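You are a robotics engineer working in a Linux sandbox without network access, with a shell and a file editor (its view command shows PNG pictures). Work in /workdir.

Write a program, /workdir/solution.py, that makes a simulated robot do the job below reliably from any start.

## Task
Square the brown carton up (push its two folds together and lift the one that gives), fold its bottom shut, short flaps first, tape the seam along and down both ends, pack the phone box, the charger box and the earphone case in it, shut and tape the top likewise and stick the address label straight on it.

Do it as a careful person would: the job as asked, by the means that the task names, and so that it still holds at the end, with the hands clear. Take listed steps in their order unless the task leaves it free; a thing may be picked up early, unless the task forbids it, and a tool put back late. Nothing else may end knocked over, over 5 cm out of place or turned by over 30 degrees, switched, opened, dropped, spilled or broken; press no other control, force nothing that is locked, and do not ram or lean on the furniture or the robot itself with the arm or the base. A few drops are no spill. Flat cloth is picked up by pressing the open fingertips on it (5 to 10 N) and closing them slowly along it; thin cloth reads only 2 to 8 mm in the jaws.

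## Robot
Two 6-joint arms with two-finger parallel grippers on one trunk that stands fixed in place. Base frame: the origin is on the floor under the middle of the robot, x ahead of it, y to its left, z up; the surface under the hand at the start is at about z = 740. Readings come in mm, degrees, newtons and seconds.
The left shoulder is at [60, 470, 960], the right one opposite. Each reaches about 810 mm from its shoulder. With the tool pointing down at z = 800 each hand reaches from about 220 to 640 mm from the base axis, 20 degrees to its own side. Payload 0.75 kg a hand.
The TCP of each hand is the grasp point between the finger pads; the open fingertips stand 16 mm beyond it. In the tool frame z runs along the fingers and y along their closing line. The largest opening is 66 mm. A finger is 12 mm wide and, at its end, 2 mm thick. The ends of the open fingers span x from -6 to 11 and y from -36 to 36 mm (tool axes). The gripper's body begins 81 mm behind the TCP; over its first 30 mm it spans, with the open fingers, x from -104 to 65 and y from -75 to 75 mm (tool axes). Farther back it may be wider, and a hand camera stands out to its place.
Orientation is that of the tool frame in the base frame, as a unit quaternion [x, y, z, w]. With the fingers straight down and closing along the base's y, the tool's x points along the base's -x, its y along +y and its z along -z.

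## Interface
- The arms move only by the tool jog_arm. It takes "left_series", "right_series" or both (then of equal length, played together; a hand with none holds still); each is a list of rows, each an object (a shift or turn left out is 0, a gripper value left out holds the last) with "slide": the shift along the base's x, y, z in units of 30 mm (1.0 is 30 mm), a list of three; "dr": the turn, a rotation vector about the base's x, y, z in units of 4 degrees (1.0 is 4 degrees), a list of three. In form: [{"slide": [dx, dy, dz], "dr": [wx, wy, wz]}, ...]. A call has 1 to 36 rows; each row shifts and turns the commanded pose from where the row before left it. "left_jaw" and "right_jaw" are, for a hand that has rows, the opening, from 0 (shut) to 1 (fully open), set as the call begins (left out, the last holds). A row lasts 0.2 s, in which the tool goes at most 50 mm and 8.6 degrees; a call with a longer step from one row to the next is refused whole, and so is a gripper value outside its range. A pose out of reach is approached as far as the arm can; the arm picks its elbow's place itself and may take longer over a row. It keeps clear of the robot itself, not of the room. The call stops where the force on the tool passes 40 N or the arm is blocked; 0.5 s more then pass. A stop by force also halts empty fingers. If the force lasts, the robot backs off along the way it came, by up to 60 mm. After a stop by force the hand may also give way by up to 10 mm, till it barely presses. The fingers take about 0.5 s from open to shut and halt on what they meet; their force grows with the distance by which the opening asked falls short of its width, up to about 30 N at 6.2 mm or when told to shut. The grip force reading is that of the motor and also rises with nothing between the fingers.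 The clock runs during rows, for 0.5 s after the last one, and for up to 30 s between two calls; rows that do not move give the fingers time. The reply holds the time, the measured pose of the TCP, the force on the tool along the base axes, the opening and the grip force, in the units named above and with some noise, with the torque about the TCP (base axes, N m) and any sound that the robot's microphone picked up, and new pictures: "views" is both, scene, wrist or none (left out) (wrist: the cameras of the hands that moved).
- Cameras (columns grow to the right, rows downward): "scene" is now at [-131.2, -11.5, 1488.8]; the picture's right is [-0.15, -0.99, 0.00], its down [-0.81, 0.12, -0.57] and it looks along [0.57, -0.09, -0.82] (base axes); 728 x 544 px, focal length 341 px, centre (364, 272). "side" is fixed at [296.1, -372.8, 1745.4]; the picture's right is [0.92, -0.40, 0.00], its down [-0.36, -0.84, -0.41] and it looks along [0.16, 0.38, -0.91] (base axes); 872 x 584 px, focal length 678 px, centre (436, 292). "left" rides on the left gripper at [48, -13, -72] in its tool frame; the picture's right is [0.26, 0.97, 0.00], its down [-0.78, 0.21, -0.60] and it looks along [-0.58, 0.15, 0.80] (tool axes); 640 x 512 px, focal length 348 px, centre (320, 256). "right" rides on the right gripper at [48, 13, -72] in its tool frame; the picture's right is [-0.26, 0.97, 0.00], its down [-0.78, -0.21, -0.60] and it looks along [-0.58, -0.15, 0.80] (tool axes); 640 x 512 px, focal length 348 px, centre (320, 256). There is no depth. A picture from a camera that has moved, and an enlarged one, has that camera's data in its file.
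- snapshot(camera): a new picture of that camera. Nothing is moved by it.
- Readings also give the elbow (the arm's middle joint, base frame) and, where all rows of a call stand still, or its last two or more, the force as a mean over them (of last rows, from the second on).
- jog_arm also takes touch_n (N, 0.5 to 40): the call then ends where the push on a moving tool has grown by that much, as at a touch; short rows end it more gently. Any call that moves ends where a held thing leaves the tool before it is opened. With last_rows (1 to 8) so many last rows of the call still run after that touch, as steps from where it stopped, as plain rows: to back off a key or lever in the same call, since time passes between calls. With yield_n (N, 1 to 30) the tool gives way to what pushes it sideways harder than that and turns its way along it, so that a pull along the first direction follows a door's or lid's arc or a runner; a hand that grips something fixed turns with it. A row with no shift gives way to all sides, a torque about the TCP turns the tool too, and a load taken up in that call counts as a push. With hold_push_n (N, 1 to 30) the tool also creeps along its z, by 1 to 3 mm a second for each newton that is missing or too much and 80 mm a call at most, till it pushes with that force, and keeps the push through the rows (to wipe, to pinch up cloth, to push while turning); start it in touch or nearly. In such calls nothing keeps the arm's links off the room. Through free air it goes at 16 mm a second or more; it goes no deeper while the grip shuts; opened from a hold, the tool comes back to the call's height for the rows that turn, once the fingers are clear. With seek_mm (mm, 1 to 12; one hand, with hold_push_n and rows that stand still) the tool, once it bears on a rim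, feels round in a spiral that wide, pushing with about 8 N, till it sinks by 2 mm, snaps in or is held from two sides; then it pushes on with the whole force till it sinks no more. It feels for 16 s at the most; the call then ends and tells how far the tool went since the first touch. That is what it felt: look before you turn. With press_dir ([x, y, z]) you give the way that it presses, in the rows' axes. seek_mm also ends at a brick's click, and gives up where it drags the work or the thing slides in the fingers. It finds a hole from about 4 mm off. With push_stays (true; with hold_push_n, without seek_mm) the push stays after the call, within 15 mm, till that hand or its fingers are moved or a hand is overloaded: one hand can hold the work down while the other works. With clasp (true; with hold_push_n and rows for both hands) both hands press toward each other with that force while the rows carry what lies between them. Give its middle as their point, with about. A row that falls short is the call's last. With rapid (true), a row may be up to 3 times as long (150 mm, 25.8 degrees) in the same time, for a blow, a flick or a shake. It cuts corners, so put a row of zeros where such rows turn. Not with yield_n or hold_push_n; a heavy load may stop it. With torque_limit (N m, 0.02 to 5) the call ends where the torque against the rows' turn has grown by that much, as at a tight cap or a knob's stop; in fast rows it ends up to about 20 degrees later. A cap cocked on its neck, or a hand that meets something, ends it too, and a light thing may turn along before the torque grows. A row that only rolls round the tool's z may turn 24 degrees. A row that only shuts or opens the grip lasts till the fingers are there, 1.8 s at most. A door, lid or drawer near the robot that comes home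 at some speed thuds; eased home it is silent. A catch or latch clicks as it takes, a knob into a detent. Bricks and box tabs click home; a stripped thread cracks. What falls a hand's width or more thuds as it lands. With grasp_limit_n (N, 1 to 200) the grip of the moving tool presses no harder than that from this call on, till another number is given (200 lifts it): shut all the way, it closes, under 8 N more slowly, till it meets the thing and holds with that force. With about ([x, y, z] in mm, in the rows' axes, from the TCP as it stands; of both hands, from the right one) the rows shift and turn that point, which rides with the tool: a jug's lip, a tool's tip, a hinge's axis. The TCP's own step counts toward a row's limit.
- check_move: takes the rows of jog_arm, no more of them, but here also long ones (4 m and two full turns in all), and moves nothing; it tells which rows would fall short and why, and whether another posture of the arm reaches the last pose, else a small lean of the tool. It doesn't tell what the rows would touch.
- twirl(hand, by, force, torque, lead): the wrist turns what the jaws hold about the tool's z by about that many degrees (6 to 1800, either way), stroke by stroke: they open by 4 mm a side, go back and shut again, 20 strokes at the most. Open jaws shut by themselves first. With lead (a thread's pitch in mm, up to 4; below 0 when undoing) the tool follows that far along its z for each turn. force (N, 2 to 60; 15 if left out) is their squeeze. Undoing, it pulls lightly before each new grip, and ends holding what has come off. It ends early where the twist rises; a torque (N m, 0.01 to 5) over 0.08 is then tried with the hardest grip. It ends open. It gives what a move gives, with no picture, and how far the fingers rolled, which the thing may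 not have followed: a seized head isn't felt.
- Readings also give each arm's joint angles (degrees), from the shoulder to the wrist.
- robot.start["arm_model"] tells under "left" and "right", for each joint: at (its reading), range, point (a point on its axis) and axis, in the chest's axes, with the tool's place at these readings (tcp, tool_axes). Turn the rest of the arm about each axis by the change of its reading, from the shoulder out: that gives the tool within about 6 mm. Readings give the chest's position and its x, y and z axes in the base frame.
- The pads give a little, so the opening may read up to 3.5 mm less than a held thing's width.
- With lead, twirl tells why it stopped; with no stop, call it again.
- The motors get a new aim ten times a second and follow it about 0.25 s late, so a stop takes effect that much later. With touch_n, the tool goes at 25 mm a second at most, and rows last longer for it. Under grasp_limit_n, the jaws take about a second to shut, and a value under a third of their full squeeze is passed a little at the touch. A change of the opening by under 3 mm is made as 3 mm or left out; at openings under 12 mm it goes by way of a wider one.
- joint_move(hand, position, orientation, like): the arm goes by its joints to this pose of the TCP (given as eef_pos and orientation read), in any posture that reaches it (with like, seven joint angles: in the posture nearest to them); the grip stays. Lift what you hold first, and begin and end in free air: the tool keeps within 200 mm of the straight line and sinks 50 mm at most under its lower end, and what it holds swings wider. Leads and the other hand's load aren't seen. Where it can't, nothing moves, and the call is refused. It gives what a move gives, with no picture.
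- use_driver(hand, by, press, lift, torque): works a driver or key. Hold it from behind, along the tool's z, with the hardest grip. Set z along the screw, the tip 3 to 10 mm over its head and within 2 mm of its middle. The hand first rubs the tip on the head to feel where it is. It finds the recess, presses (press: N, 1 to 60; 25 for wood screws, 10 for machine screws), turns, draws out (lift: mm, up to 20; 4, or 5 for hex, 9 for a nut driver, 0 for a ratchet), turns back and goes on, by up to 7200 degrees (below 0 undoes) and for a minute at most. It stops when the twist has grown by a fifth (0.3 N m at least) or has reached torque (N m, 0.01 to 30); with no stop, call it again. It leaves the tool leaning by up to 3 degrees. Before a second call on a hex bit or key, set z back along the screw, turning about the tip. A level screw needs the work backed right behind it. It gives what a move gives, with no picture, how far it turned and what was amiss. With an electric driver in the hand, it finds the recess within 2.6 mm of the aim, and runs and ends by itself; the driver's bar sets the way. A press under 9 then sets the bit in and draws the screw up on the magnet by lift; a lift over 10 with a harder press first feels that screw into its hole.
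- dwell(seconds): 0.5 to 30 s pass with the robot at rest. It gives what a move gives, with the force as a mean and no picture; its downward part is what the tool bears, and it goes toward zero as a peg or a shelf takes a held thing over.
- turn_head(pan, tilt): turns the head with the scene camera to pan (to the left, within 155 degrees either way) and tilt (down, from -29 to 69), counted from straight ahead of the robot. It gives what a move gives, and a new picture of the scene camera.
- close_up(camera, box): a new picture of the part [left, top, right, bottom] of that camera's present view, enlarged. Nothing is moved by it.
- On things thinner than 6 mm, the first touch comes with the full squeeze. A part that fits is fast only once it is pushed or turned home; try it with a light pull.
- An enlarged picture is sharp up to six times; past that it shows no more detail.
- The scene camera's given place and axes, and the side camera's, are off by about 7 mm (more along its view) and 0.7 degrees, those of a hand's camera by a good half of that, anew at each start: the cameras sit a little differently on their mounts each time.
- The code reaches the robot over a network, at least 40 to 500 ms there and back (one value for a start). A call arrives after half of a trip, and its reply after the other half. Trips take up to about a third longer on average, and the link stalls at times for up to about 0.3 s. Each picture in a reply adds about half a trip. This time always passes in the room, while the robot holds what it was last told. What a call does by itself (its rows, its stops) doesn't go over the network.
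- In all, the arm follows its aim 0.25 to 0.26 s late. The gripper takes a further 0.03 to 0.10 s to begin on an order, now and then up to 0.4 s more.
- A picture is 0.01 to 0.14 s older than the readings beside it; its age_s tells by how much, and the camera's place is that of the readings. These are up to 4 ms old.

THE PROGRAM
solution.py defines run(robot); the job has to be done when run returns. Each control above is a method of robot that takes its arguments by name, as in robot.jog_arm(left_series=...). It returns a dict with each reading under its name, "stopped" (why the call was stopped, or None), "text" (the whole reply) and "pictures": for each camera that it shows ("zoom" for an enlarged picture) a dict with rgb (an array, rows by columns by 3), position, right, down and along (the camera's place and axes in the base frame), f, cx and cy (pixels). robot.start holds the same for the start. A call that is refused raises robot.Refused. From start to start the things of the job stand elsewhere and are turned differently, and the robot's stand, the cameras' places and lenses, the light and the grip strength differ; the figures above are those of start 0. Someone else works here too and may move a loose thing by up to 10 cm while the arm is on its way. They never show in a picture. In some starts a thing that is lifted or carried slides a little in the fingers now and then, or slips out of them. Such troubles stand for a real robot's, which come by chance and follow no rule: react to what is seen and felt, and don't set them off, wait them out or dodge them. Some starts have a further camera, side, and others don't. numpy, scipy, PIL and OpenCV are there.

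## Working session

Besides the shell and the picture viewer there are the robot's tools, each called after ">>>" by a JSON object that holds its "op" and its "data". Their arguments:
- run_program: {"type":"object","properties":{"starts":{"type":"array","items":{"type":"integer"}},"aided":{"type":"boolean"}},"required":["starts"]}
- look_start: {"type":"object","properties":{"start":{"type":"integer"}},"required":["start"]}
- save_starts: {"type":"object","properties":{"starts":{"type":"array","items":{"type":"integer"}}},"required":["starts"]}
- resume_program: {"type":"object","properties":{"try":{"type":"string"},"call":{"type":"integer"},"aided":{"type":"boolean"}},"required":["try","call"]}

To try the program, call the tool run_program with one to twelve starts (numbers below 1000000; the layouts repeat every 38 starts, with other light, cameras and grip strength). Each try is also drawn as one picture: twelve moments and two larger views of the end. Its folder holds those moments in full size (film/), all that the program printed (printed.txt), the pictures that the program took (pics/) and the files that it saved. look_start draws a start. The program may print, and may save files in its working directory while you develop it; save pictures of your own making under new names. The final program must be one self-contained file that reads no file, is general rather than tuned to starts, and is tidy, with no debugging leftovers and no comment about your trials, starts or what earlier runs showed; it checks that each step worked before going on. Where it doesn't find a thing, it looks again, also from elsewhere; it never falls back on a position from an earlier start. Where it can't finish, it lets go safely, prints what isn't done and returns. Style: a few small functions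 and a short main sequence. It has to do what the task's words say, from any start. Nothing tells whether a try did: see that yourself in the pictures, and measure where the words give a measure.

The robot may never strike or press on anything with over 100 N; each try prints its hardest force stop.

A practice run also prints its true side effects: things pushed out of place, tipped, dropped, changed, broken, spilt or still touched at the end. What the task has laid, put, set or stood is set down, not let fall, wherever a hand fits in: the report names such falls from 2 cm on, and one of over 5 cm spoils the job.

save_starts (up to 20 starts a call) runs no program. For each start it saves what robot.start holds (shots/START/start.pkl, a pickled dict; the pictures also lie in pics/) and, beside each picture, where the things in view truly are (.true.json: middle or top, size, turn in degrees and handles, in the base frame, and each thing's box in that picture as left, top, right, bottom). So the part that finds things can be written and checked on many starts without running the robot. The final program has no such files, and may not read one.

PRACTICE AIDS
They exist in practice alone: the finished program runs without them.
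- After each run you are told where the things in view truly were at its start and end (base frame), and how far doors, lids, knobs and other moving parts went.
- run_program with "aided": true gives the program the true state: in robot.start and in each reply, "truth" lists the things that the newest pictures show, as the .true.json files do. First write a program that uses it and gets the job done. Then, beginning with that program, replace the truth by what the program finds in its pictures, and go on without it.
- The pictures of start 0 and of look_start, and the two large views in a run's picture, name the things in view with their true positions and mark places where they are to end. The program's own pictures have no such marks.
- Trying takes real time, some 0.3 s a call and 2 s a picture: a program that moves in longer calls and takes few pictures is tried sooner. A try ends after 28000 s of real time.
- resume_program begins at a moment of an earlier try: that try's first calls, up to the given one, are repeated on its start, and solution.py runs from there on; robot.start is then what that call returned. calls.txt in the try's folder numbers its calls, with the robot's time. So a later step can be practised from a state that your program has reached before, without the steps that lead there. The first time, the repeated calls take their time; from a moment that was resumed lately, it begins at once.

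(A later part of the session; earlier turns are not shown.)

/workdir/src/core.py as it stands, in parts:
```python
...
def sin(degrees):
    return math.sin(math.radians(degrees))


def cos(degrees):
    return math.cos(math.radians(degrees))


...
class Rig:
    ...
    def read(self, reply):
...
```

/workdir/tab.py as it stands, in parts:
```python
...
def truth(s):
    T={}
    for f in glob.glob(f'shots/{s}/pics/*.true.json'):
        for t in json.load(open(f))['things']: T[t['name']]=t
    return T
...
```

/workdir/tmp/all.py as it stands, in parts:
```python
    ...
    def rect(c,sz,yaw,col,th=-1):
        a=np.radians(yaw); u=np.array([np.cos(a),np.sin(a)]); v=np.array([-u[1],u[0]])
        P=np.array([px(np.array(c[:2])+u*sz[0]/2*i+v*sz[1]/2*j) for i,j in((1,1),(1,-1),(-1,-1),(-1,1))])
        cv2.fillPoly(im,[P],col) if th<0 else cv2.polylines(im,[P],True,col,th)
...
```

```bash
cd /workdir; cat src/core.py
```

```text
"""Squares a flat carton up, tapes its bottom, packs it, tapes its top and labels it."""
import math
from collections import namedtuple

import cv2
import numpy as np
from scipy.optimize import least_squares
from scipy.spatial.transform import Rotation

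X, Y, Z = np.eye(3)
ZERO = np.zeros(3)
TABLE = 740.0


class Trouble(Exception):
    """A step did not work out."""


# ---------------------------------------------------------------- geometry

# A place, an orientation, and the force that the hand is to exert there.
Pose = namedtuple('Pose', 'p R force', defaults=(ZERO,))


def vec(*values):
    return np.array(values, float)


def norm(v):
    return float(np.linalg.norm(v))


def unit(v):
    return np.asarray(v, float) / norm(v)


def sin(degrees):
    return math.sin(math.radians(degrees))


def cos(degrees):
    return math.cos(math.radians(degrees))


def wrap(degrees, period=360):
    return (degrees + period / 2) % period - period / 2


def level(yaw):
    """The horizontal direction with this yaw."""
    return vec(cos(yaw), sin(yaw), 0)


def yaw_of(v):
    return math.degrees(math.atan2(v[1], v[0]))


def at_height(p, z):
    return vec(p[0], p[1], z)


def turn(axis, degrees):
    return Rotation.from_rotvec(unit(axis) * math.radians(degrees)).as_matrix()


def turn_between(a, b):
    """Rotation vector in degrees that takes orientation a to b."""
    return np.degrees(Rotation.from_matrix(b @ a.T).as_rotvec())


def frame(z, x=None, y=None):
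    """The orientation with this z axis whose x or y axis is nearest to the one given."""
    z = unit(z)
    x = unit(np.cross(np.cross(z, x) if y is None else y, z))
    return np.c_[x, np.cross(z, x), z]


def blend(a, b, s):
    R = Rotation.from_rotvec(np.radians(turn_between(a.R, b.R)) * s).as_matrix() @ a.R
    return Pose(a.p + s * (b.p - a.p), R, a.force + s * (b.force - a.force))


def shifted(pose, shift, force=ZERO):
    return Pose(pose.p + shift, pose.R, force)


# ---------------------------------------------------------------- arms

SHOULDER = vec(60, -470, 960)       # of the right arm; the left one is its mirror image
UPPER_ARM, FOREARM, HAND, ELBOW_SET = 305.9, 300.0, 200.0, 11.31
JOINT_LOW = vec(-173, -102, 28, -173, -103, -173)
JOINT_HIGH = vec(173, 68, 176, 173, 124, 173)
STIFFNESS = vec(1.5, 2.6, 2.9, 0.9, 1.8, 0.17) * 1000       # N mm per degree
FRICTION = vec(0.1, 0.58, 0.48, 0.2, 0.26, 0.2)             # degrees by which a moving joint trails
SAG = 4.2                                                   # N of its own weight that the arm does not make up for
FINGERTIPS = Pose(vec(0, 0, 16), np.eye(3))


class Arm:
    """Kinematics of one arm, and the aims that make its soft joints follow a path and press as asked.

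    Poses are those of the working frame: the fingertips, or the part of a held thing that does the work.
    """

    def __init__(self, name):
        self.name = name
        self.side = 1 if name == 'left' else -1
        self.mirror = np.diag([1.0, -self.side, 1.0])
        self.work = FINGERTIPS
        self.load = 0.0
        self.force = ZERO
        self.way = np.zeros(6)
        self.trim = np.zeros(6)
        self.joints = self.goal = self.aim = self.width = None

    def tcp(self, q):
        upper, fore = 90 - q[1] - ELBOW_SET, 90 - q[1] - q[2]
        wrist = (level(q[0]) * (UPPER_ARM * cos(upper) + FOREARM * cos(fore))
                 + Z * (UPPER_ARM * sin(upper) + FOREARM * sin(fore)))
        T = (Rotation.from_euler('ZY', [q[0], -fore], degrees=True)
             * Rotation.from_euler('XYX', q[3:], degrees=True)).as_matrix()
        R = np.c_[-T[:, 2], T[:, 1], T[:, 0]]
        return Pose(self.mirror @ (SHOULDER + wrist + HAND * R[:, 2]), self.mirror @ R @ self.mirror)

    def pose_at(self, q):
        p, R, _ = self.tcp(q)
        return Pose(p + R @ self.work.p, R @ self.work.R)

    @property
    def pose(self):
        """Where the working frame is."""
        return self.pose_at(self.joints)

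    @property
    def target(self):
        """Where the working frame was last sent."""
        return self.pose_at(self.goal)._replace(force=self.force)

    def postures(self, pose):
        """The joint angles, within their ranges, that put the working frame at this pose."""
        R = pose.R @ self.work.R.T
        wrist = self.mirror @ (pose.p - R @ self.work.p - HAND * R[:, 2]) - SHOULDER
        span, out = norm(wrist), norm(wrist[:2])
        if not 60 < span < UPPER_ARM + FOREARM:
            return []
        upper = math.atan2(wrist[2], out) + math.acos((UPPER_ARM ** 2 + span ** 2 - FOREARM ** 2) / (2 * UPPER_ARM * span))
        fore = math.degrees(math.atan2(wrist[2] - UPPER_ARM * math.sin(upper), out - UPPER_ARM * math.cos(upper)))
        q1, q2 = yaw_of(wrist), 90 - math.degrees(upper) - ELBOW_SET
        R = self.mirror @ R @ self.mirror
        T = Rotation.from_euler('ZY', [q1, -fore], degrees=True).as_matrix().T @ np.c_[R[:, 2], R[:, 1], -R[:, 0]]
        q4, q6 = yaw_of((-T[2, 0], T[1, 0])), yaw_of((T[0, 2], T[0, 1]))
        q5 = math.degrees(math.acos(np.clip(T[0, 0], -1, 1)))
        both = [vec(q1, q2, 90 - fore - q2, *w) for w in ((q4, q5, q6), (wrap(q4 + 180), -q5, wrap(q6 + 180)))]
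        return [q for q in both if np.all(q > JOINT_LOW) and np.all(q < JOINT_HIGH)]

    def nearest(self, pose, q, within=360):
        found = [c for c in self.postures(pose) if np.abs(c - q).max() < within]
        if not found:
            raise Trouble(f'the {self.name} hand cannot reach {np.round(pose.p)}')
        return min(found, key=lambda c: np.abs(c - q).sum())

    def levers(self, q, point):
        """Shift in mm, per radian of each joint, of a point fixed in the tool frame."""
        places = [self.tcp(q + 0.01 * step) for step in np.vstack([np.zeros(6), np.eye(6)])]
        places = np.array([p + R @ point for p, R, _ in places])
        return (places[1:] - places[0]) / math.radians(0.01)

    def lead_to(self, q, force):
        """The aim for the next row: ahead of q by what friction, weight and the wanted force take up."""
        step = q - self.goal
        self.way = np.clip(self.way + step / 0.08, -1, 1)
        self.trim = self.trim * math.exp(-np.abs(step[:3]).max() / 15)
        self.goal, self.force = q, force
        torque = self.levers(q, vec(0, 0, -0.7 * HAND))[:, 2] * SAG
        if self.load or force.any():
            torque += self.levers(q, self.work.p) @ force + self.levers(q, self.work.p / 2)[:, 2] * self.load
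        return self.tcp(q + self.way * FRICTION + self.trim + torque / STIFFNESS)

    def lag(self):
        """How far the working frame is short of where it was sent."""
        return self.target.p - self.pose.p


def row_count(a, b, mm, degrees):
    return max(1, math.ceil(max(norm(b.p - a.p) / mm, norm(turn_between(a.R, b.R)) / degrees,
                                norm(b.force - a.force) / 3) - 1e-6))


class Rig:
    """The robot, with moves along poses for one arm or both."""

    def __init__(self, robot):
        self.robot = robot
        self.left, self.right = self.arms = Arm('left'), Arm('right')
        self.heard = []
        self.read(robot.start)
        for arm in self.arms:
            self.restart(arm)
            arm.aim = Pose(arm.aim.p + 8 * Z, frame(-Z, y=Y))

    def read(self, reply):
        for arm in self.arms:
            if arm.name + '_width' in reply:
                arm.joints = np.delete(vec(*reply[arm.name + '_joint angles']), 2)
                arm.width = reply[arm.name + '_width']
        for line in reply['text'].split('\n'):
            if line.startswith('heard:'):
                self.heard += line[6:].replace(',', ' ').split()
        return reply

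    def call(self, control, **arguments):
        try:
            return self.read(getattr(self.robot, control)(**arguments))
        except self.robot.Refused as refusal:
            raise Trouble(f'{control} was refused: {refusal}')

    @staticmethod
    def restart(arm):
        """After a stop the controller goes on from where the arm is."""
        arm.goal, arm.aim, arm.force = arm.joints, arm.tcp(arm.joints), ZERO
        arm.way, arm.trim = np.zeros(6), np.zeros(6)

    def move(self, paths, speed=25, jaws=None, rest=0, **options):
        """Takes the arms along their paths, {arm: pose or poses}, in step; speed is in mm a row."""
        paths = {arm: [path] if isinstance(path, Pose) else list(path) for arm, path in paths.items()}
        here = {arm: arm.target for arm in paths}
        tracks = {arm: [(arm.goal, arm.force)] for arm in paths}
        for i in range(max(map(len, paths.values()))):
            there = {arm: path[min(i, len(path) - 1)] for arm, path in paths.items()}
            rows = max(row_count(here[arm], there[arm], speed, min(6, 2 + speed / 5)) for arm in paths)
            for arm, track in tracks.items():
                for row in range(1, rows + 1):
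                    pose = blend(here[arm], there[arm], row / rows)
                    track.append((arm.nearest(pose, track[-1][0], within=50), pose.force))
            here = there
        self.play({arm: track[1:] + track[-1:] * rest for arm, track in tracks.items()}, jaws, **options)

    def swing(self, poses, jaws=None):
        """Takes the arms to their poses, {arm: pose}, with every joint turning evenly; for free air."""
        ends = {arm: arm.nearest(pose, arm.goal * vec(1, 1, 1, 0, 0, 0) + vec(0, 0, 0, 0, 60, 0))
                for arm, pose in poses.items()}
        rows = max(1 + int(np.abs((end - arm.goal) / vec(4, 4, 4, 7, 7, 8)).max()) for arm, end in ends.items())
        self.play({arm: [(arm.goal + (end - arm.goal) * row / rows, ZERO) for row in range(1, rows + 1)]
                   for arm, end in ends.items()}, jaws)

    def play(self, tracks, jaws=None, **options):
        """Sends rows that lead the arms through their tracks of (joint angles, force)."""
        series = {arm: [] for arm in tracks}
        for steps in zip(*tracks.values()):
            aims = {arm: arm.lead_to(*step) for arm, step in zip(tracks, steps)}
            parts = max(row_count(arm.aim, aim, 48, 8.3) for arm, aim in aims.items())
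            for arm, aim in aims.items():
                series[arm] += parts * [{'slide': list((aim.p - arm.aim.p) / 30 / parts),
                                         'dr': list(turn_between(arm.aim.R, aim.R) / 4 / parts)}]
                arm.aim = aim
        options.update({arm.name + '_jaw': float(np.clip(mm / 66, 0, 1)) for arm, mm in (jaws or {}).items()})
        for first in range(0, max(map(len, series.values())), 36):
            reply = self.call('jog_arm', **{arm.name + '_series': rows[first:first + 36]
                                            for arm, rows in series.items()}, **options)
            if reply['stopped'] or 'out of reach' in reply['text']:
                for arm in self.arms if reply['stopped'] else tracks:
                    self.restart(arm)
                raise Trouble(reply['stopped'] or 'an arm was in its own way or the other one\'s')

    def settle(self, *arms, within=1.5):
        """Corrects what the arms, in free air, are off by."""
        for _ in range(3):
            off = [arm for arm in arms if norm(arm.lag()) > within]
            if not off:
                break
            for arm in off:
                error = arm.goal - arm.joints
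                large = np.abs(error) > 0.07
                arm.trim = arm.trim + error * large * np.where(error * arm.way > 0, 1, 0.6)
                arm.way = np.where(large, np.sign(error), arm.way)
            self.play({arm: [(arm.goal, arm.force)] for arm in off})

    def reach(self, paths, **options):
        self.move(paths, **options)
        self.settle(*paths)

    def grip(self, arm, opening, **options):
        """Sets the opening in mm and gives the fingers time."""
        self.play({arm: [(arm.goal, arm.force)] * 4}, {arm: opening}, **options)

    def wait(self, seconds):
        self.call('dwell', seconds=seconds)


def leaning(toward, lean, x=None, y=None):
    """Fingers down, with the hand tipped toward this horizontal direction."""
    return frame(-Z * cos(lean) - toward * sin(lean), x=x, y=y)
```

```bash
cd /workdir; cat src/square.py src/flaps.py; cat x/util.py x/wrap.py; cat mk.py dry.py
```

```text
# ---------------------------------------------------------------- squaring up

LONG, SHORT, WALL, FLAP, CARD = 220.0, 150.0, 96.0, 76.0, 3.3      # inner sizes of the carton, and its thickness
SPOT, SEAM = vec(385, -65, TABLE), level(135)                      # where the carton is worked on, and how it lies there


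def ramp(x, *points):
    """Piecewise linear in x, through points given as x, y, x, y, ..."""
    return float(np.interp(x, points[::2], points[1::2]))


def in_step(moments):
    """A list of {arm: pose} as {arm: list of poses}."""
    return {arm: [moment[arm] for moment in moments] for arm in moments[0]}


def at_folds(rig, corner, along, angle, tilt, force, out=0.0, up=0.0, down=0.0):
    """Both hands at the folds of the tube that is open by angle and stands on its lower corner, tilted."""
    left = corner + LONG * (along * cos(tilt) + Z * sin(tilt)) + 3 * Z
    right = corner + SHORT * (Z * sin(angle - tilt) - along * cos(angle - tilt)) + 2 * Z
    push = force * unit(left - right) * vec(1, 1, ramp(angle, 5, 0, 20, 1))
    lean = ramp(left[2] - TABLE, 5, 29, 45, 48)
    return {rig.left: Pose(left + along * (1 + out) + Z * up, leaning(along, lean, x=np.cross(Z, along)), -push - Z * down),
            rig.right: Pose(right - along * (5 + out) + Z * up, leaning(-along, 40, x=-along), push - Z * down)}


def squeeze_open(rig, centre, along):
    """Pushes the folds together, lifting the right one, until the tube is bent well past square."""
    corner = centre - along * (LONG - SHORT) / 2

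    def hands(angle, tilt, force, **offsets):
        return at_folds(rig, corner, along, angle, tilt, force, **offsets)

    rig.move(hands(0, 0, 0, out=18, up=60), jaws={rig.left: 0, rig.right: 44})
    rig.move(hands(0, 0, 0, out=18, up=13), speed=15)
    rig.move(hands(0, 0, 0, out=18, down=3), speed=6)
    rig.move(hands(0, 0, 10, down=2), speed=4)
    rig.move(in_step([hands(a, ramp(a, 15, 0, 125, 35), ramp(a, 8, 15, 30, 10, 60, 5))
                      for a in (4, 8, 15, 30, 50, 70, 90, 110, 128)]), speed=8)
    rig.wait(30)
    rig.move(in_step([hands(120, 22, 2), hands(108, 11, 0), hands(92, 4, -1), hands(85, 2, 0, out=5)]), speed=8)
    rig.move(hands(90, 0, 0, out=40, up=40), speed=12)


def stand_on_top_flaps(rig, base, along):
    """Takes the lying tube, whose lower wall has its middle at base, by its upper bottom flap and stands it bottom up."""
    hand, away = rig.right, np.cross(along, Z)
    pinch = base - away * (WALL / 2 + FLAP - 34) + Z * (SHORT + 1.5 * CARD)
    height = WALL + 2 * FLAP - 34

    def pitched(degrees):
        return frame(away * cos(degrees) - Z * sin(degrees), x=-along)

    R = pitched(28)
    before = Pose(pinch - 75 * R[:, 2], R)
    rig.move({rig.left: shifted(rig.left.target, vec(0, 60, 150)), hand: shifted(hand.target, vec(0, -20, 170))})
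    rig.swing({hand: shifted(before, 60 * Z)}, jaws={hand: 66})
    rig.reach({hand: before})
    rig.move({hand: Pose(pinch - 8 * Z, R)}, speed=15)
    rig.move({hand: Pose(pinch + 8 * Z, R)}, jaws={hand: 0}, speed=4, rest=2)
    hanging = at_height(pinch + away * 130, TABLE + height + 30)
    rig.move({hand: [Pose(pinch + (hanging - pinch) * s + Z * 50 * sin(180 * s), pitched(28 + 62 * s))
                     for s in np.linspace(0.1, 1, 10)]}, speed=15)
    start, swing = hanging - away * SHORT / 2, wrap(yaw_of(-SEAM) - yaw_of(along))
    path = [Pose(start + (at_height(SPOT, start[2]) - start) * s + turn(Z, swing * s) @ away * (SHORT + CARD) / 2,
                 turn(Z, swing * s) @ pitched(90)) for s in np.linspace(0.1, 1, 10)]
    rig.reach({hand: path})
    rig.move({hand: shifted(path[-1], -32 * Z, -Z)}, speed=6)
    rig.grip(hand, 40)
    rig.move({hand: shifted(path[-1], 60 * Z)}, speed=15)

# ---------------------------------------------------------------- flaps

# A standing carton: the middle of its upper rim, at the height of the long flaps' hinges, and the way of its seam.
Box = namedtuple('Box', 'top along')


def on_flap(hinge, outward, angle, radius, R, force=0.0, gap=0.0):
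    """Fingertips on the outside of a flap that is folded in by angle."""
    normal = Z * sin(angle) + outward * cos(angle)
    clear = CARD / 2 + 6 * abs(R[:, 0] @ normal) + gap
    return Pose(hinge + (Z * cos(angle) - outward * sin(angle)) * radius + normal * clear, R, -normal * force)


def fold_short_flaps(rig, box):
    """Folds both short flaps in at once, and creases them past level so that they stay down."""
    def hands(angle, radius=None, bearing=0.0, gap=0.0):
        radius = radius or ramp(angle, 90, 42, 135, 32)
        poses = {}
        for arm in rig.arms:
            outward = box.along * arm.side
            R = leaning(outward, 10 if radius > FLAP else ramp(angle, 90, 24, 135, 12), x=box.along)
            hinge = box.top + outward * (LONG + CARD) / 2 - 4 * Z
            poses[arm] = on_flap(hinge, outward, angle, radius, R, bearing * 2.6 * angle / radius, gap)
        return poses

    rig.swing(hands(0, 100, gap=25), jaws={rig.left: 50, rig.right: 50})
    rig.reach(hands(0, gap=25)); flaps(rig,'ready',END)
    rig.move(hands(0), speed=8)
    for a in (20,40,65,90,115,135):
        rig.move(in_step([hands(a-10, bearing=1),hands(a, bearing=1)]), speed=8); flaps(rig,a,END)
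    rig.zoom(box.top,200)
    rig.wait(30); flaps(rig,'dwelt',END)
    rig.move(in_step([hands(a) for a in (110, 85, 60, 30)]), speed=15)
    rig.move(hands(0, 100, gap=25)); flaps(rig,'free',END)

def tv(x): return np.array(x,float)
def true_flat(b):
    """centre of the flat carton and the direction from its right fold to its left one"""
    w=b.T['back wall']; a=level(yaw_of(w['axis'])-90)
    return at_height(tv(w['centre'])+a*75,TABLE),a
def true_box(b):
    """standing box: centre on the table, t, w"""
    if 'DRY' in globals(): return SPOT,SEAM,np.cross(Z,SEAM)
    c=b.T['brown carton']; f=tv(c['centre']); t=level(c['yaw']); th=b.T['left wall']['now']
    w=np.cross(Z,t); s=np.sign((tv(b.T['inside']['top'])-f)@w)
    m=f+s*w*76.6*sin(th)+t*75*cos(th)
    if t@vec(-1,1,0)<0: t=-t
    return at_height(m,TABLE),t,np.cross(Z,t)
def flaps(b,tag='',end='bottom'):
    T=b.T; c,t,w=true_box(b)
    print(b.n,tag,'LRFB',[round(T.get(f'{h} {end} flap',{}).get('now',-999)) for h in('left','right','front','back')],'th',T['left wall']['now'],c[:2].round(),round(yaw_of(t)),T['brown carton']['tilt'],*[f"{a.name[0]} lag{(np.c_[t,w,Z].T@a.lag()).round()} F{norm(b.F(a)):.0f}" for a in b.arms])
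import pickle,base64,traceback,sys
np.set_printoptions(precision=1,suppress=True,linewidth=220)
class DevRig(Rig):
    def __init__(s,robot):
        s.T={}; s.n=0; s.log={}; s.depth=0; s.rec=[]; s.dev={}; s.side=robot.start['pictures'].get('side'); s.scene=robot.start['pictures'].get('scene')
        Rig.__init__(s,robot)
    def read(s,r):
        if 'left_width' in r: s.r={k:v for k,v in r.items() if k not in('pictures','truth')}
        for t in r.get('truth') or []: s.T[t['name'].replace('brown carton ','')]=t
        for l in r['text'].split('\n'):
            if l.startswith('heard') and s.dev.get('hear',1) or 'out of reach' in l: print('TEXT',s.n,l[:200])
        if r.get('stopped'): print('STOP',s.n,r['stopped'][:110])
        if 'scene' in r.get('pictures',{}): s.scene=r['pictures']['scene']
        return Rig.read(s,r)
    def snap(s):
        s.log[s.n]=pickle.dumps({a:({k:x for k,x in v.items() if k!='rgb'} if a in('scene','side') and v else v) for a,v in s.__dict__.items() if a not in('robot','log','rec')})
    def call(s,c,**k):
        s.n+=1; r=Rig.call(s,c,**k)
        s.rec.append((s.n,[(a.goal,a.joints,a.aim,a.force,a.way,a.trim) for a in s.arms]))
        if c!='jog_arm': s.snap()
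        return r
    def play(s,*a,**k):
        Rig.play(s,*a,**k); s.snap()
    def F(s,a): return vec(*s.r[a.name+'_wrist_force'])
    def show(s,tag='',*arms):
        print(f'[{s.n}] {tag}',*[f'{a.name[0].upper()}{a.pose.p.round()} lag{a.lag().round()} F{s.F(a).round()} w{a.width:.0f}' for a in arms or s.arms])
    def zoom(s,P,h,cam='scene'):
        p=s.side if cam=='side' else s.scene
        if p is None: return
        d=np.array(P,float)-p['position']; w=d@p['along']; u=p['cx']+p['f']*(d@p['right'])/w; v=p['cy']+p['f']*(d@p['down'])/w
        h=h*p['f']/w; H,W=2*p['cy'],2*p['cx']
        if 'DRY' not in globals(): return s.call('close_up',camera=cam,box=[int(max(0,u-h)),int(max(0,v-h*.7)),int(min(W,u+h)),int(min(H,v+h*.7))])['pictures']['zoom']
    def carton(s,tag=''):
        T=s.T; c=T.get('brown carton',{})
        print(f'[{s.n}]',tag,'ctn',c.get('centre'),c.get('yaw'),c.get('tilt'),'th',T['left wall']['now'],' '.join(f"{''.join(w[0] if w!='back' else 'k' for w in k.split()[:2])}={t['now']:.0f}" for k,t in sorted(T.items()) if 'flap' in k and abs(t.get('now',0))>=2.5))
class Unp(pickle.Unpickler):
    def find_class(s,m,n): return globals()[n] if m.split('.')[0] not in('numpy','builtins','collections','copyreg') else super().find_class(m,n)
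def run(robot):
    import io,types
    sys.modules.setdefault(Arm.__module__,types.ModuleType(Arm.__module__))
    for k,v in list(globals().items()):
        if isinstance(v,type) and v.__module__==Arm.__module__: setattr(sys.modules[Arm.__module__],k,v)
    b=DevRig(robot)
    if STATE:
        st=Unp(io.BytesIO(base64.b64decode(STATE))).load()
        if 'cmd' in st:
            b.T=st['T']; b.n=st['n']; b.side=st['side']; b.scene=st['scene']; b.dev['old']=st
            for a in b.arms:
                p,R=st['cmd'][a.name]; a.aim=Pose(p+8*Z,R@turn(Y,0))
        else: b.__dict__.update(st)
    try: main(b)
    except Exception: traceback.print_exc(file=sys.stdout,limit=-4); b.show('end')
    pickle.dump(b.log,open('state.pkl','wb')); pickle.dump(b.rec,open('rec.pkl','wb'))
#!/usr/bin/env python3
# mk.py [run:call] experiment.py : all of src/ + x/util.py + experiment + harness
import sys,pickle,base64,glob,py_compile,os
os.chdir('/workdir'); a=sys.argv[1:]; st=''
if ':' in a[0]:
    r,c=a.pop(0).split(':'); r,_,s=r.partition('_'); d=glob.glob(f'runs/{int(r):03d}_start{s or "*"}')[0]
    log=pickle.load(open(d+'/state.pkl','rb')); c=int(c) if c else max(log)
    st=base64.b64encode(log[c]).decode(); print(d,c)
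src=[f'src/{n}.py' for n in open('src/ORDER').read().split()]
open('solution.py','w').write(''.join(open(f).read()+'\n' for f in src+['x/util.py']+a)+f'STATE={st!r}\n'+open('x/wrap.py').read())
py_compile.compile('solution.py',doraise=True)
os.system('python3 dry.py')
#!/usr/bin/env python3
"""kinematic dry run of solution.py (ideal arms): only exceptions are printed"""
import sys,io,contextlib,pickle,os
os.chdir('/workdir'); sys.path.insert(0,'.'); from tab import truth
T=list(truth(25).values()); d=pickle.load(open('shots/25/start.pkl','rb'))
G={'__name__':'sol','DRY':True}; exec(compile(open('solution.py').read(),'solution.py','exec'),G); np=G['np']; os.chdir('tmp')
class Fake:
    class Refused(Exception): pass
    start=dict(d,truth=T)
    def __getattr__(s,n): return lambda **k: dict(stopped=None,text='',pictures=dict(d['pictures'],zoom=d['pictures']['scene']))
play=G['Rig'].play; worst={}
def fake(s,tracks,*a,**k):
    for arm,t in tracks.items():
        Q=np.array([q for q,f in t]); w=worst.setdefault(arm.name,[Q.min(0),Q.max(0)]); w[0]=np.minimum(w[0],Q.min(0)); w[1]=np.maximum(w[1],Q.max(0))
    play(s,tracks,*a,**k)
    for arm in s.arms: arm.joints=arm.goal
G['Rig'].play=fake
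if G['STATE']:
    import base64
    st=G['Unp'](io.BytesIO(base64.b64decode(G['STATE']))).load()
    if 'cmd' in st:
        Fake.start=dict(Fake.start)
        for h in('left','right'): Fake.start[h+'_joint angles']=np.insert(st['qs'][h] if 'qs' in st else G['Arm'](h).postures(G['Pose'](st['cmd'][h][0]+16*st['cmd'][h][1][:,2],st['cmd'][h][1]))[0],2,0)
buf=io.StringIO()
with contextlib.redirect_stdout(buf): G['run'](Fake())
t=buf.getvalue()
if 'Traceback' in t: print(t[t.index('Traceback'):][-900:])
print('dry',*[f'{k}: {v[0].round()} .. {v[1].round()}' for k,v in worst.items()])
```

```bash
cd /workdir; cat tmp/all.py; cat tab.py; python3 -c "
from tab import truth
import json
T=truth(25)
for k,v in T.items(): print(k,json.dumps(v)[:330])
"
```

```text
import sys; sys.path.insert(0,'/workdir')
from tab import truth
import numpy as np,cv2,collections
S=.33; W,H=int(960*S),int(560*S)
tiles=[]; names=collections.Counter()
for s in range(38):
    T=truth(s); im=np.full((H,W,3),255,np.uint8)
    px=lambda p:(int((340-p[1])*S),int((760-p[0])*S))
    def rect(c,sz,yaw,col,th=-1):
        a=np.radians(yaw); u=np.array([np.cos(a),np.sin(a)]); v=np.array([-u[1],u[0]])
        P=np.array([px(np.array(c[:2])+u*sz[0]/2*i+v*sz[1]/2*j) for i,j in((1,1),(1,-1),(-1,-1),(-1,1))])
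        cv2.fillPoly(im,[P],col) if th<0 else cv2.polylines(im,[P],True,col,th)
    c=T['brown carton']; a=np.radians(c['yaw']); m=np.array(c['centre'][:2])+75*np.array([np.cos(a),np.sin(a)])
    rect(m,(370,248),c['yaw'],(150,190,220))
    for k,t in T.items():
        if 'carton' in k: continue
        col={'phone box':(150,150,150),'charger box':(0,130,255),'earphone case':(0,170,0),'blue tape gun':(255,120,0),'label feeder':(0,0,0),'address label':(200,0,200)}.get(k,(0,0,255))
        if 'size' in t and 'centre' in t: rect(t['centre'],t['size'],t.get('yaw',0),col,1 if 'gun' in k or 'label' in k else -1)
        elif 'corners' in t: cv2.polylines(im,[np.array([px(p) for p in t['corners']])],True,col,1)
        if col==(0,0,255) and t.get('centre',[0,999])[1]<400: names[k]+=1
    rect((360,-70),(227,157),138,(0,0,0),1); cv2.line(im,px((240,340)),px((240,-620)),(0,0,0),1); cv2.line(im,px((240,0)),px((260,0)),(0,0,0),1)
    cv2.putText(im,str(s),(W-30,15),0,.5,(0,0,0),1); im[0]=im[:,0]=100; tiles.append(im)
tiles+=[tiles[0]*0]*2
cv2.imwrite('tmp/a.png',np.vstack([np.hstack(tiles[i:i+5]) for i in range(0,40,5)])); print(names)
import json,glob,pickle,numpy as np
def truth(s):
    T={}
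    for f in glob.glob(f'shots/{s}/pics/*.true.json'):
        for t in json.load(open(f))['things']: T[t['name']]=t
    return T
if __name__=='__main__':
  for s in range(38):
    T=truth(s)
    for n in ['blue tape gun','brown carton','dust brush']:
        if n in T:
            t=dict(T[n]); t.pop('box',None); t.pop('name'); print(s,n,t)
brown carton {"name": "brown carton", "centre": [430.0, -145.0, 742.0], "size": [220.0, 96.0, 4.0], "yaw": -90.0, "tilt": 0, "foot_top_z": [740.0, 743.0], "box": [105, 82, 123, 180]}
phone box {"name": "phone box", "centre": [320.0, 80.0, 757.0], "size": [140.0, 58.0, 34.0], "yaw": -88.0, "tilt": 0, "foot_top_z": [740.0, 774.0], "box": [147, 0, 346, 102]}
brown carton inside {"name": "brown carton inside", "top": [388.0, -145.0, 818.0], "size": [208.0, 138.0], "yaw": -90.0}
charger box {"name": "charger box", "centre": [396.0, 152.0, 757.0], "size": [50.0, 75.0, 34.0], "yaw": 4.0, "tilt": 0, "foot_top_z": [740.0, 774.0], "box": [274, 114, 363, 188]}
earphone case {"name": "earphone case", "centre": [604.0, -40.0, 752.0], "size": [46.0, 58.0, 24.0], "yaw": -114.0, "tilt": 0, "foot_top_z": [740.0, 764.0]}
address label {"name": "address label", "centre": [585.0, 80.0, 815.0], "size": [76.0, 114.0, 0.0], "yaw": -90.0, "tilt": 0, "foot_top_z": [814.0, 816.0], "box": [181, 278, 258, 357]}
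brown carton back wall {"name": "brown carton back wall", "centre": [430.0, -295.0, 751.0], "moves": "turns", "axis": [-1.0, 0.0, 0.0], "pivot": [430.0, -405.0, 749.0], "now": 178.0, "shut_open": [90.0, 0.0]}
brown carton back top flap {"name": "brown carton back top flap", "centre": [516.0, -295.0, 751.0], "handles": [[546.0, -295.0, 751.0]], "moves": "turns", "axis": [0.0, 1.0, 0.0], "pivot": [478.0, -295.0, 751.0], "now": 0.0, "shut_open": [90.0, 0.0]}
brown carton back bottom flap {"name": "brown carton back bottom flap", "centre": [344.0, -295.0, 751.0], "handles": [[314.0, -331.0, 751.0]], "moves": "turns", "axis": [0.0, -1.0, 0.0], "pivot": [382.0, -295.0, 751.0], "now": 0.0, "shut_open": [90.0, 0.0]}
brown carton front top flap {"name": "brown carton front top flap", "centre": [516.0, -145.0, 742.0], "handles": [[546.0, -145.0, 742.0]], "moves": "turns", "axis": [0.0, -1.0, 0.0], "pivot": [478.0, -145.0, 742.0], "now": 0.0, "shut_open": [90.0, 0.0]}
brown carton left wall {"name": "brown carton left wall", "centre": [430.0, -110.0, 748.0], "moves": "turns", "axis": [-1.0, 0.0, 0.0], "pivot": [430.0, -185.0, 749.0], "now": 2.0, "shut_open": [90.0, 0.0], "box": [0, 69, 121, 182]}
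brown carton left top flap {"name": "brown carton left top flap", "centre": [512.0, -110.0, 748.0], "handles": [[542.0, -110.0, 748.0]], "moves": "turns", "axis": [0.0, 1.0, -0.03], "pivot": [474.0, -110.0, 748.0], "now": 0.0, "shut_open": [90.0, 0.0], "box": [0, 164, 107, 198]}
brown carton front bottom flap {"name": "brown carton front bottom flap", "centre": [344.0, -145.0, 742.0], "handles": [[314.0, -109.0, 742.0]], "moves": "turns", "axis": [0.0, 1.0, 0.0], "pivot": [382.0, -145.0, 742.0], "now": 0.0, "shut_open": [90.0, 0.0], "box": [95, 0, 107, 84]}
brown carton left bottom flap {"name": "brown carton left bottom flap", "centre": [348.0, -110.0, 748.0], "handles": [[318.0, -134.0, 749.0]], "moves": "turns", "axis": [0.0, -1.0, 0.03], "pivot": [386.0, -110.0, 748.0], "now": 0.0, "shut_open": [90.0, 0.0], "box": [0, 0, 106, 90]}
blue tape gun {"name": "blue tape gun", "centre": [464.0, -543.0, 769.0], "size": [307.0, 125.0, 58.0], "yaw": 5.0, "tilt": 0, "foot_top_z": [740.0, 798.0], "handles": [[372.0, -568.0, 769.0]]}
yellow test lead {"name": "yellow test lead", "centre": [325.0, 336.0, 743.0], "corners": [[303.0, 452.0, 746.0], [308.0, 240.0, 742.0], [344.0, 238.0, 742.0], [347.0, 452.0, 746.0]], "top_z": 746.0, "box": [414, 65, 639, 164]}
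```

View /workdir/start0/pics/000_scene.png

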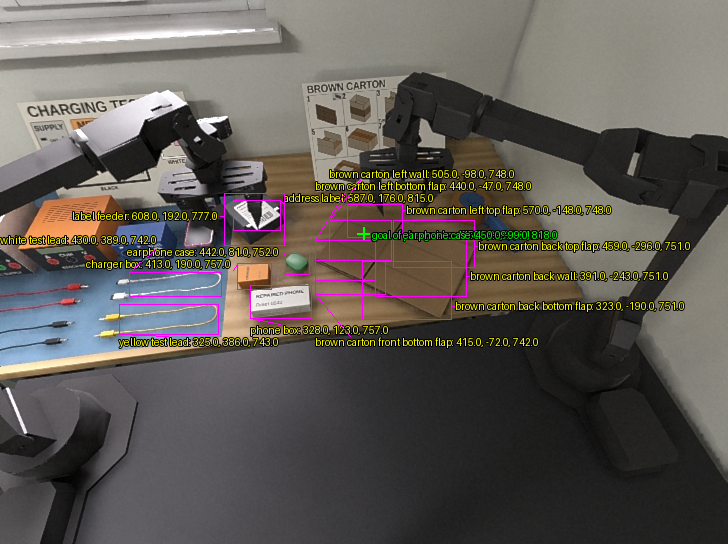

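```bash
cd /workdir; python3 - <<'E'
import re
s=open('tmp/all.py').read()
s=s.replace("""    c=T['brown carton']; a=np.radians(c['yaw']); m=np.array(c['centre'][:2])+75*np.array([np.cos(a),np.sin(a)])
    rect(m,(370,248),c['yaw'],(150,190,220))""","""    if 'brown carton' in T:
        c=T['brown carton']; a=np.radians(c['yaw']); m=np.array(c['centre'][:2])+75*np.array([np.cos(a),np.sin(a)]); yaw=c['yaw']
    else:
        c=T['brown carton back wall']; yaw=np.degrees(np.arctan2(c['axis'][1],c['axis'][0]))+90; a=np.radians(yaw); m=np.array(c['centre'][:2])-75*np.array([np.cos(a),np.sin(a)])
    rect(m,(370,248),yaw,(150,190,220))""")
open('tmp/all.py','w').write(s)
E
python3 tmp/all.py
```

```text
Counter({'yellow test lead': 35, 'white test lead': 23})
```

View /workdir/tmp/a.png

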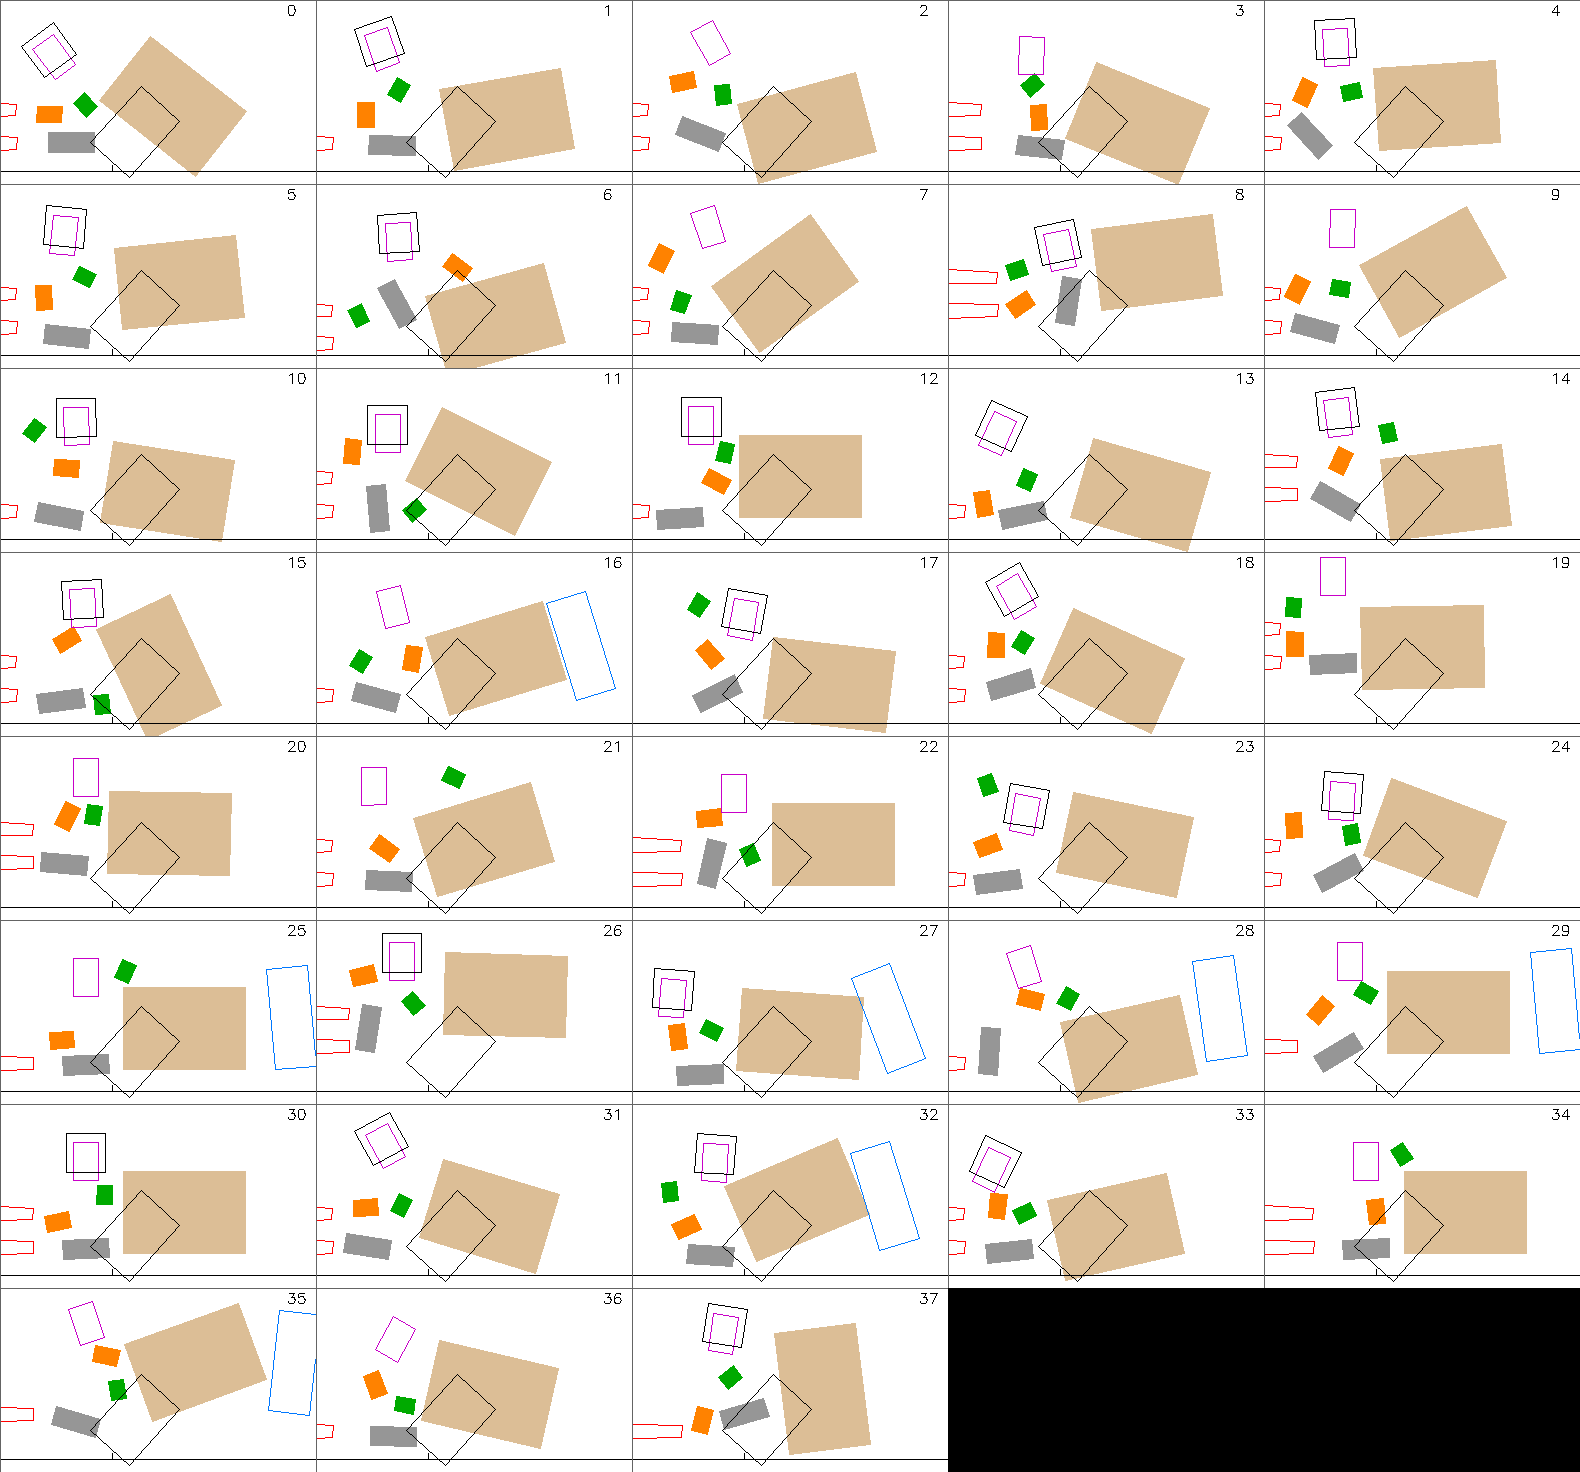

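```bash
cd /workdir; ls x dev; cat x/p1.py; cat dev/g.py; cat dev/e19.py; cat z.sh hd.sh
```

```text
dev:
c.py
e1.py
e10.py
e11.py
e12.py
e13.py
e14.py
e15.py
e16.py
e17.py
e18.py
e19.py
e2.py
e20.py
e21.py
e22.py
e3.py
e4.py
e5.py
e6.py
e7.py
e8.py
e9.py
g.py
lib.py
s.py
wrap.py

x:
f1.py
load.py
m1.py
p1.py
p2.py
p3.py
p4.py
s1.py
util.py
wrap.py
def leaning(toward, lean, x=None, y=None):
    """Fingers down, the hand tipped toward this horizontal direction."""
    return frame(-Z*cos(lean)-toward*sin(lean), x=x, y=y)
def drag(b,goal,ga):
    L,R=b.arms; c,a=true_flat(b); n=np.cross(a,Z)
    RL=leaning(Y,35,x=-Y); RR=leaning(-Y,15,x=-X)
    def P(c,a,z,f=0,d=ZERO): 
        n=np.cross(a,Z); F=(-Z+d*.4)*f
        return {L:Pose(c+a*140-n*20+Z*z,RL,F),R:Pose(c-a*120+Z*z,RR,F)}
    d=unit(goal-c)
    b.move(P(c,a,90),jaws={L:0,R:0}); b.move(P(c,a,14),speed=15); b.move(P(c,a,14,4),speed=10); b.show('press')
    b.move(P(goal,ga,14,4,d),speed=12); b.show('dragged'); b.move(P(goal,ga,14)); b.move(P(goal,ga,70)); print(true_flat(b))
def main(b):
    L,R=b.arms
    b.call('turn_head',pan=-20,tilt=55)
    drag(b,vec(375,-170,TABLE),Y)
    c,a=true_flat(b)
    if 'DRY' in globals(): c=vec(375,-170,TABLE)
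    n=np.cross(a,Z); F0=c+a*185
    def left(th,out=0,z=0,f=ZERO): return Pose(F0+a*(7+out)+Z*z,leaning(a,np.interp(th,(20,80),(12,40)),x=-a),f)
    def corner(th): return F0-a*(220+150*cos(th))+Z*(150*sin(th))
    def right(th,out=0,z=0,f=ZERO):
        lean=np.interp(th,(10,90,125),(-8,20,25)); Rr=leaning(a,lean,x=a)
        return Pose(corner(th)-Rr[:,0]*(8+out)+Z*z,Rr,f)
    b.move({L:left(0,15,60),R:right(0,15,60)},jaws={L:44,R:44})
    b.reach({L:left(0,15,12),R:right(0,15,12)},speed=15)
    b.move({L:left(0,15,0,-3*Z),R:right(0,15,0,-3*Z)},speed=6); b.show('down'); b.zoom(corner(0),90)
    zl,zr=-L.lag()[2],-R.lag()[2]
    b.move({L:left(0,0,zl,-2*Z-a*6),R:right(0,0,zr,-1*Z+a*6)},speed=4); b.show('touch'); b.carton()
    b.move({L:left(0,0,zl,-2*Z-a*14),R:right(0,0,zr,a*14)},speed=4); b.show('squeeze'); b.carton()
    for th in (8,16,25,40,55,70,85):
        d=unit(F0-corner(th)); f=np.interp(th,(10,40,90),(16,10,6))
        b.move({L:left(th,0,zl,-2*Z-a*f*(d@a)),R:right(th,0,zr,d*f)},speed=8); b.show(th); b.carton()
        if th in(25,55,85): b.zoom(corner(th),130)
def gun(b,tag=''):
    t=b.T['blue tape gun']; R=b.R('right'); p=b.pos('right')
    print(f'[{b.n}]',tag,'gun',t['centre'],t['yaw'],t['tilt'],'in tool: c',R.T@(A(t['centre'])-p),'h',R.T@(A(t['handles'][0])-p),'F',b.F('right'),'T',b.r['right_wrist_torque'],'w',b.r['right_width'],b.r['right_grip_force'],'e',p-b.cmd['right'][0])
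from scipy.optimize import least_squares
G_HANDLE=A(-93.8,-16.9,0); G_ROLLER=A(141.5,-50.5,0)
def true_gun(b,G0):
    t=b.T['blue tape gun']; c=A(t['centre']); h=A(t['handles'][0])
    def res(w):
        G=Rot.from_rotvec(w).as_matrix()@G0; hz=math.hypot(G[0,0],G[1,0])
        dy=(math.degrees(math.atan2(G[1,0],G[0,0]))-t['yaw']+180)%360-180
        return np.r_[c+G@G_HANDLE-h,2*(math.degrees(math.acos(np.clip(G[2,2],-1,1)))-t['tilt']),2*hz*dy,w*10]
    G=Rot.from_rotvec(least_squares(res,np.zeros(3)).x).as_matrix()@G0
    return c+G@G_ROLLER,G
def gun_frame(t,alpha):
    """travel t, handle leaning forward by alpha from upright"""
    t=unit(t); u=-Z*cosd(alpha)-t*sind(alpha); w=np.cross(Z,t)
    return np.c_[u,np.cross(w,u),w]
def grip_from_truth(b,G0=None):
    if 'DRY' in globals() and G0 is None: return
    R=b.R('right'); p=b.pos('right')
    r,G=true_gun(b,R@b.grip[1] if G0 is None else G0)
    b.grip=(R.T@(r-p),R.T@G); return r,G
def gun_pose(b,r,G):
    R=G@b.grip[1].T; return (A(r)-R@b.grip[0],R)
def gshow(b,tag=''):
    R=b.R('right'); p=b.pos('right'); r,G=true_gun(b,R@b.grip[1])
    print(f'[{b.n}]',tag,'roller',r,'dev',r-p-R@b.grip[0],rvec(G@(R@b.grip[1]).T),'F',b.F('right'),'T',b.r['right_wrist_torque'],'e',p-b.cmd['right'][0],'w',b.r['right_width'], [l for l in b.r['text'].split('\n') if 'sound' in l or 'heard' in l] or '')
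def place_roller(b,r,G,n=3):
    """truth feedback in free air"""
    for i in range(n):
        off=b.cmd['right'][0]-b.pos('right'); dR=b.cmd['right'][1]@b.R('right').T
        grip_from_truth(b); p,R=gun_pose(b,r,G); b.go('right',p+off,dR@R,v=15,w=4)
    grip_from_truth(b)
    return b.cmd['right'][0]-b.pos('right'),b.cmd['right'][1]@b.R('right').T
def gsee(b,tag,c,t):
    r,G=true_gun(b,b.R('right')@b.grip[1]); B=np.c_[t,np.cross(Z,t),Z]
    print(b.n,tag,'r',B.T@(r-c),'axis',(B.T@G[:,2]*57.3).round(),'al',round(math.degrees(math.atan2(-G[:,0]@t,-G[2,0]))),'F',(B.T@b.F('right')).round(),'e',(B.T@(b.pos('right')-b.cmd['right'][0])).round(),'box',(B.T@(A(b.T['inside']['top'])-c))[:2].round(),b.T['front bottom flap']['now'],b.T['back bottom flap']['now'],[k for k in b.T if 'tape' in k and 'gun' not in k] or '')
def pick_gun(b):
    g=b.T['blue tape gun']; u=rot(Z,g['yaw'])@X; v=np.cross(Z,u); a=30
    R=frame(-Z*cosd(a)+u*sind(a),y=-v); P=A(g['handles'][0])+u*35-Z*3
    b.go('right',by_joints(b,'right',P-R[:,2]*120+Z*40,R),jaw=1,w=8); b.go('right',P-R[:,2]*80)
    b.reach(right=(P,R),v=15); b.by('right',(0,0,0),jaw=0,rest=5)
    grip_from_truth(b,np.c_[u,v,Z]); b.pick=b.cmd['right']
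    b.by('right',(0,0,60),v=8,rest=2); grip_from_truth(b); gshow(b,'lift')
    b.by('right',(0,30,150),v=15,rest=2); grip_from_truth(b)
def main(b):
    c,t,w=box(b); V=c
    def Q(h,a,o=0,r=58):
        s=SIDE[h]; n=-s*w
        R=frame((0.1,-1,-0.8),x=-Z) if s>0 else frame(-Z-n*1.1,x=-Z)
        return tipto(c+n*75+(Z*cosd(a)-n*sind(a))*r+(Z*sind(a)+n*cosd(a))*(6+o),R)
    b.move(left=((310,100,1030),None),right=((480,-260,1010),None))
    b.move(left=[Q('left',-10,50,100),Q('left',-10,20)],right=[Q('right',0,50,120),Q('right',0,20)],lj=0,rj=1)
    for a0 in(0,30,60):
        b.move(**{h:[Q(h,a) for a in range(a0,a0+31,5)] for h in SIDE},v=15); flaps(b,a0+30)
    b.move(**{h:Q(h,90,-10) for h in SIDE},v=15); flaps(b,'press'); b.zoom(V,250)
    b.call('dwell',seconds=30)
    b.move(**{h:[Q(h,a) for a in range(90,24,-15)] for h in SIDE},v=25); flaps(b,'rel')
    b.move(left=(b.cmd['left'][0]+(0,20,40),None),right=((380,-380,1020),None))
    if 'DRY' not in globals(): c,t,w=box(b)
    R=frame(-Z-t,x=-Z); P=c+t*75
    b.reach(left=tipto(P+Z*70,R),lj=1); b.zoom(V,250)
    for z in (30,10,0,-8): b.go('left',*tipto(P+Z*z,R),v=10); flaps(b,z)
    b.zoom(V,250)
    g=b.T['blue tape gun']; u=rot(Z,g['yaw'])@X; v=np.cross(Z,u); a=30
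    R=frame(-Z*cosd(a)+u*sind(a),y=v); P=A(g['handles'][0])+u*35-Z*3
    b.go('right',P-R[:,2]*120,R,jaw=1)
    b.reach(right=(P,R),v=15); b.by('right',(0,0,0),jaw=0,rest=5)
    G0=np.c_[u,v,Z]; grip_from_truth(b,G0)
    b.by('right',(0,0,60),v=8,rest=2); grip_from_truth(b); gshow(b,'lift')
    b.by('right',(0,30,150),v=15,rest=2); grip_from_truth(b)
    for al in (-10,20,45,65):
        for d in (-130,0,130): print(al,d,ik('right',*gun_pose(b,c+t*d,gun_frame(t,al))))
#!/bin/bash
# z.sh cols scale [regex] [lastN]: montage of the last run's pictures
cd /workdir; d=${RUN:-$(ls -d runs/* | tail -1)}; rm -f tmp/a.png
f=$(ls $d/pics/*.png 2>/dev/null | grep -E "${3:-zoom}" | grep -v /000_ | tail -n ${4:-100})
[ -z "$f" ] && f=$(ls $d/film/*.png | tail -n 3)
python3 mont.py tmp/a.png $1 $2 $f
#!/bin/bash
# the part of printed.txt that the tool reply cuts off
f=$(ls -d /workdir/runs/* | tail -1)/printed.txt; n=$(wc -c < $f); [ $n -gt 2900 ] && head -c $((n-2850)) $f; echo
```

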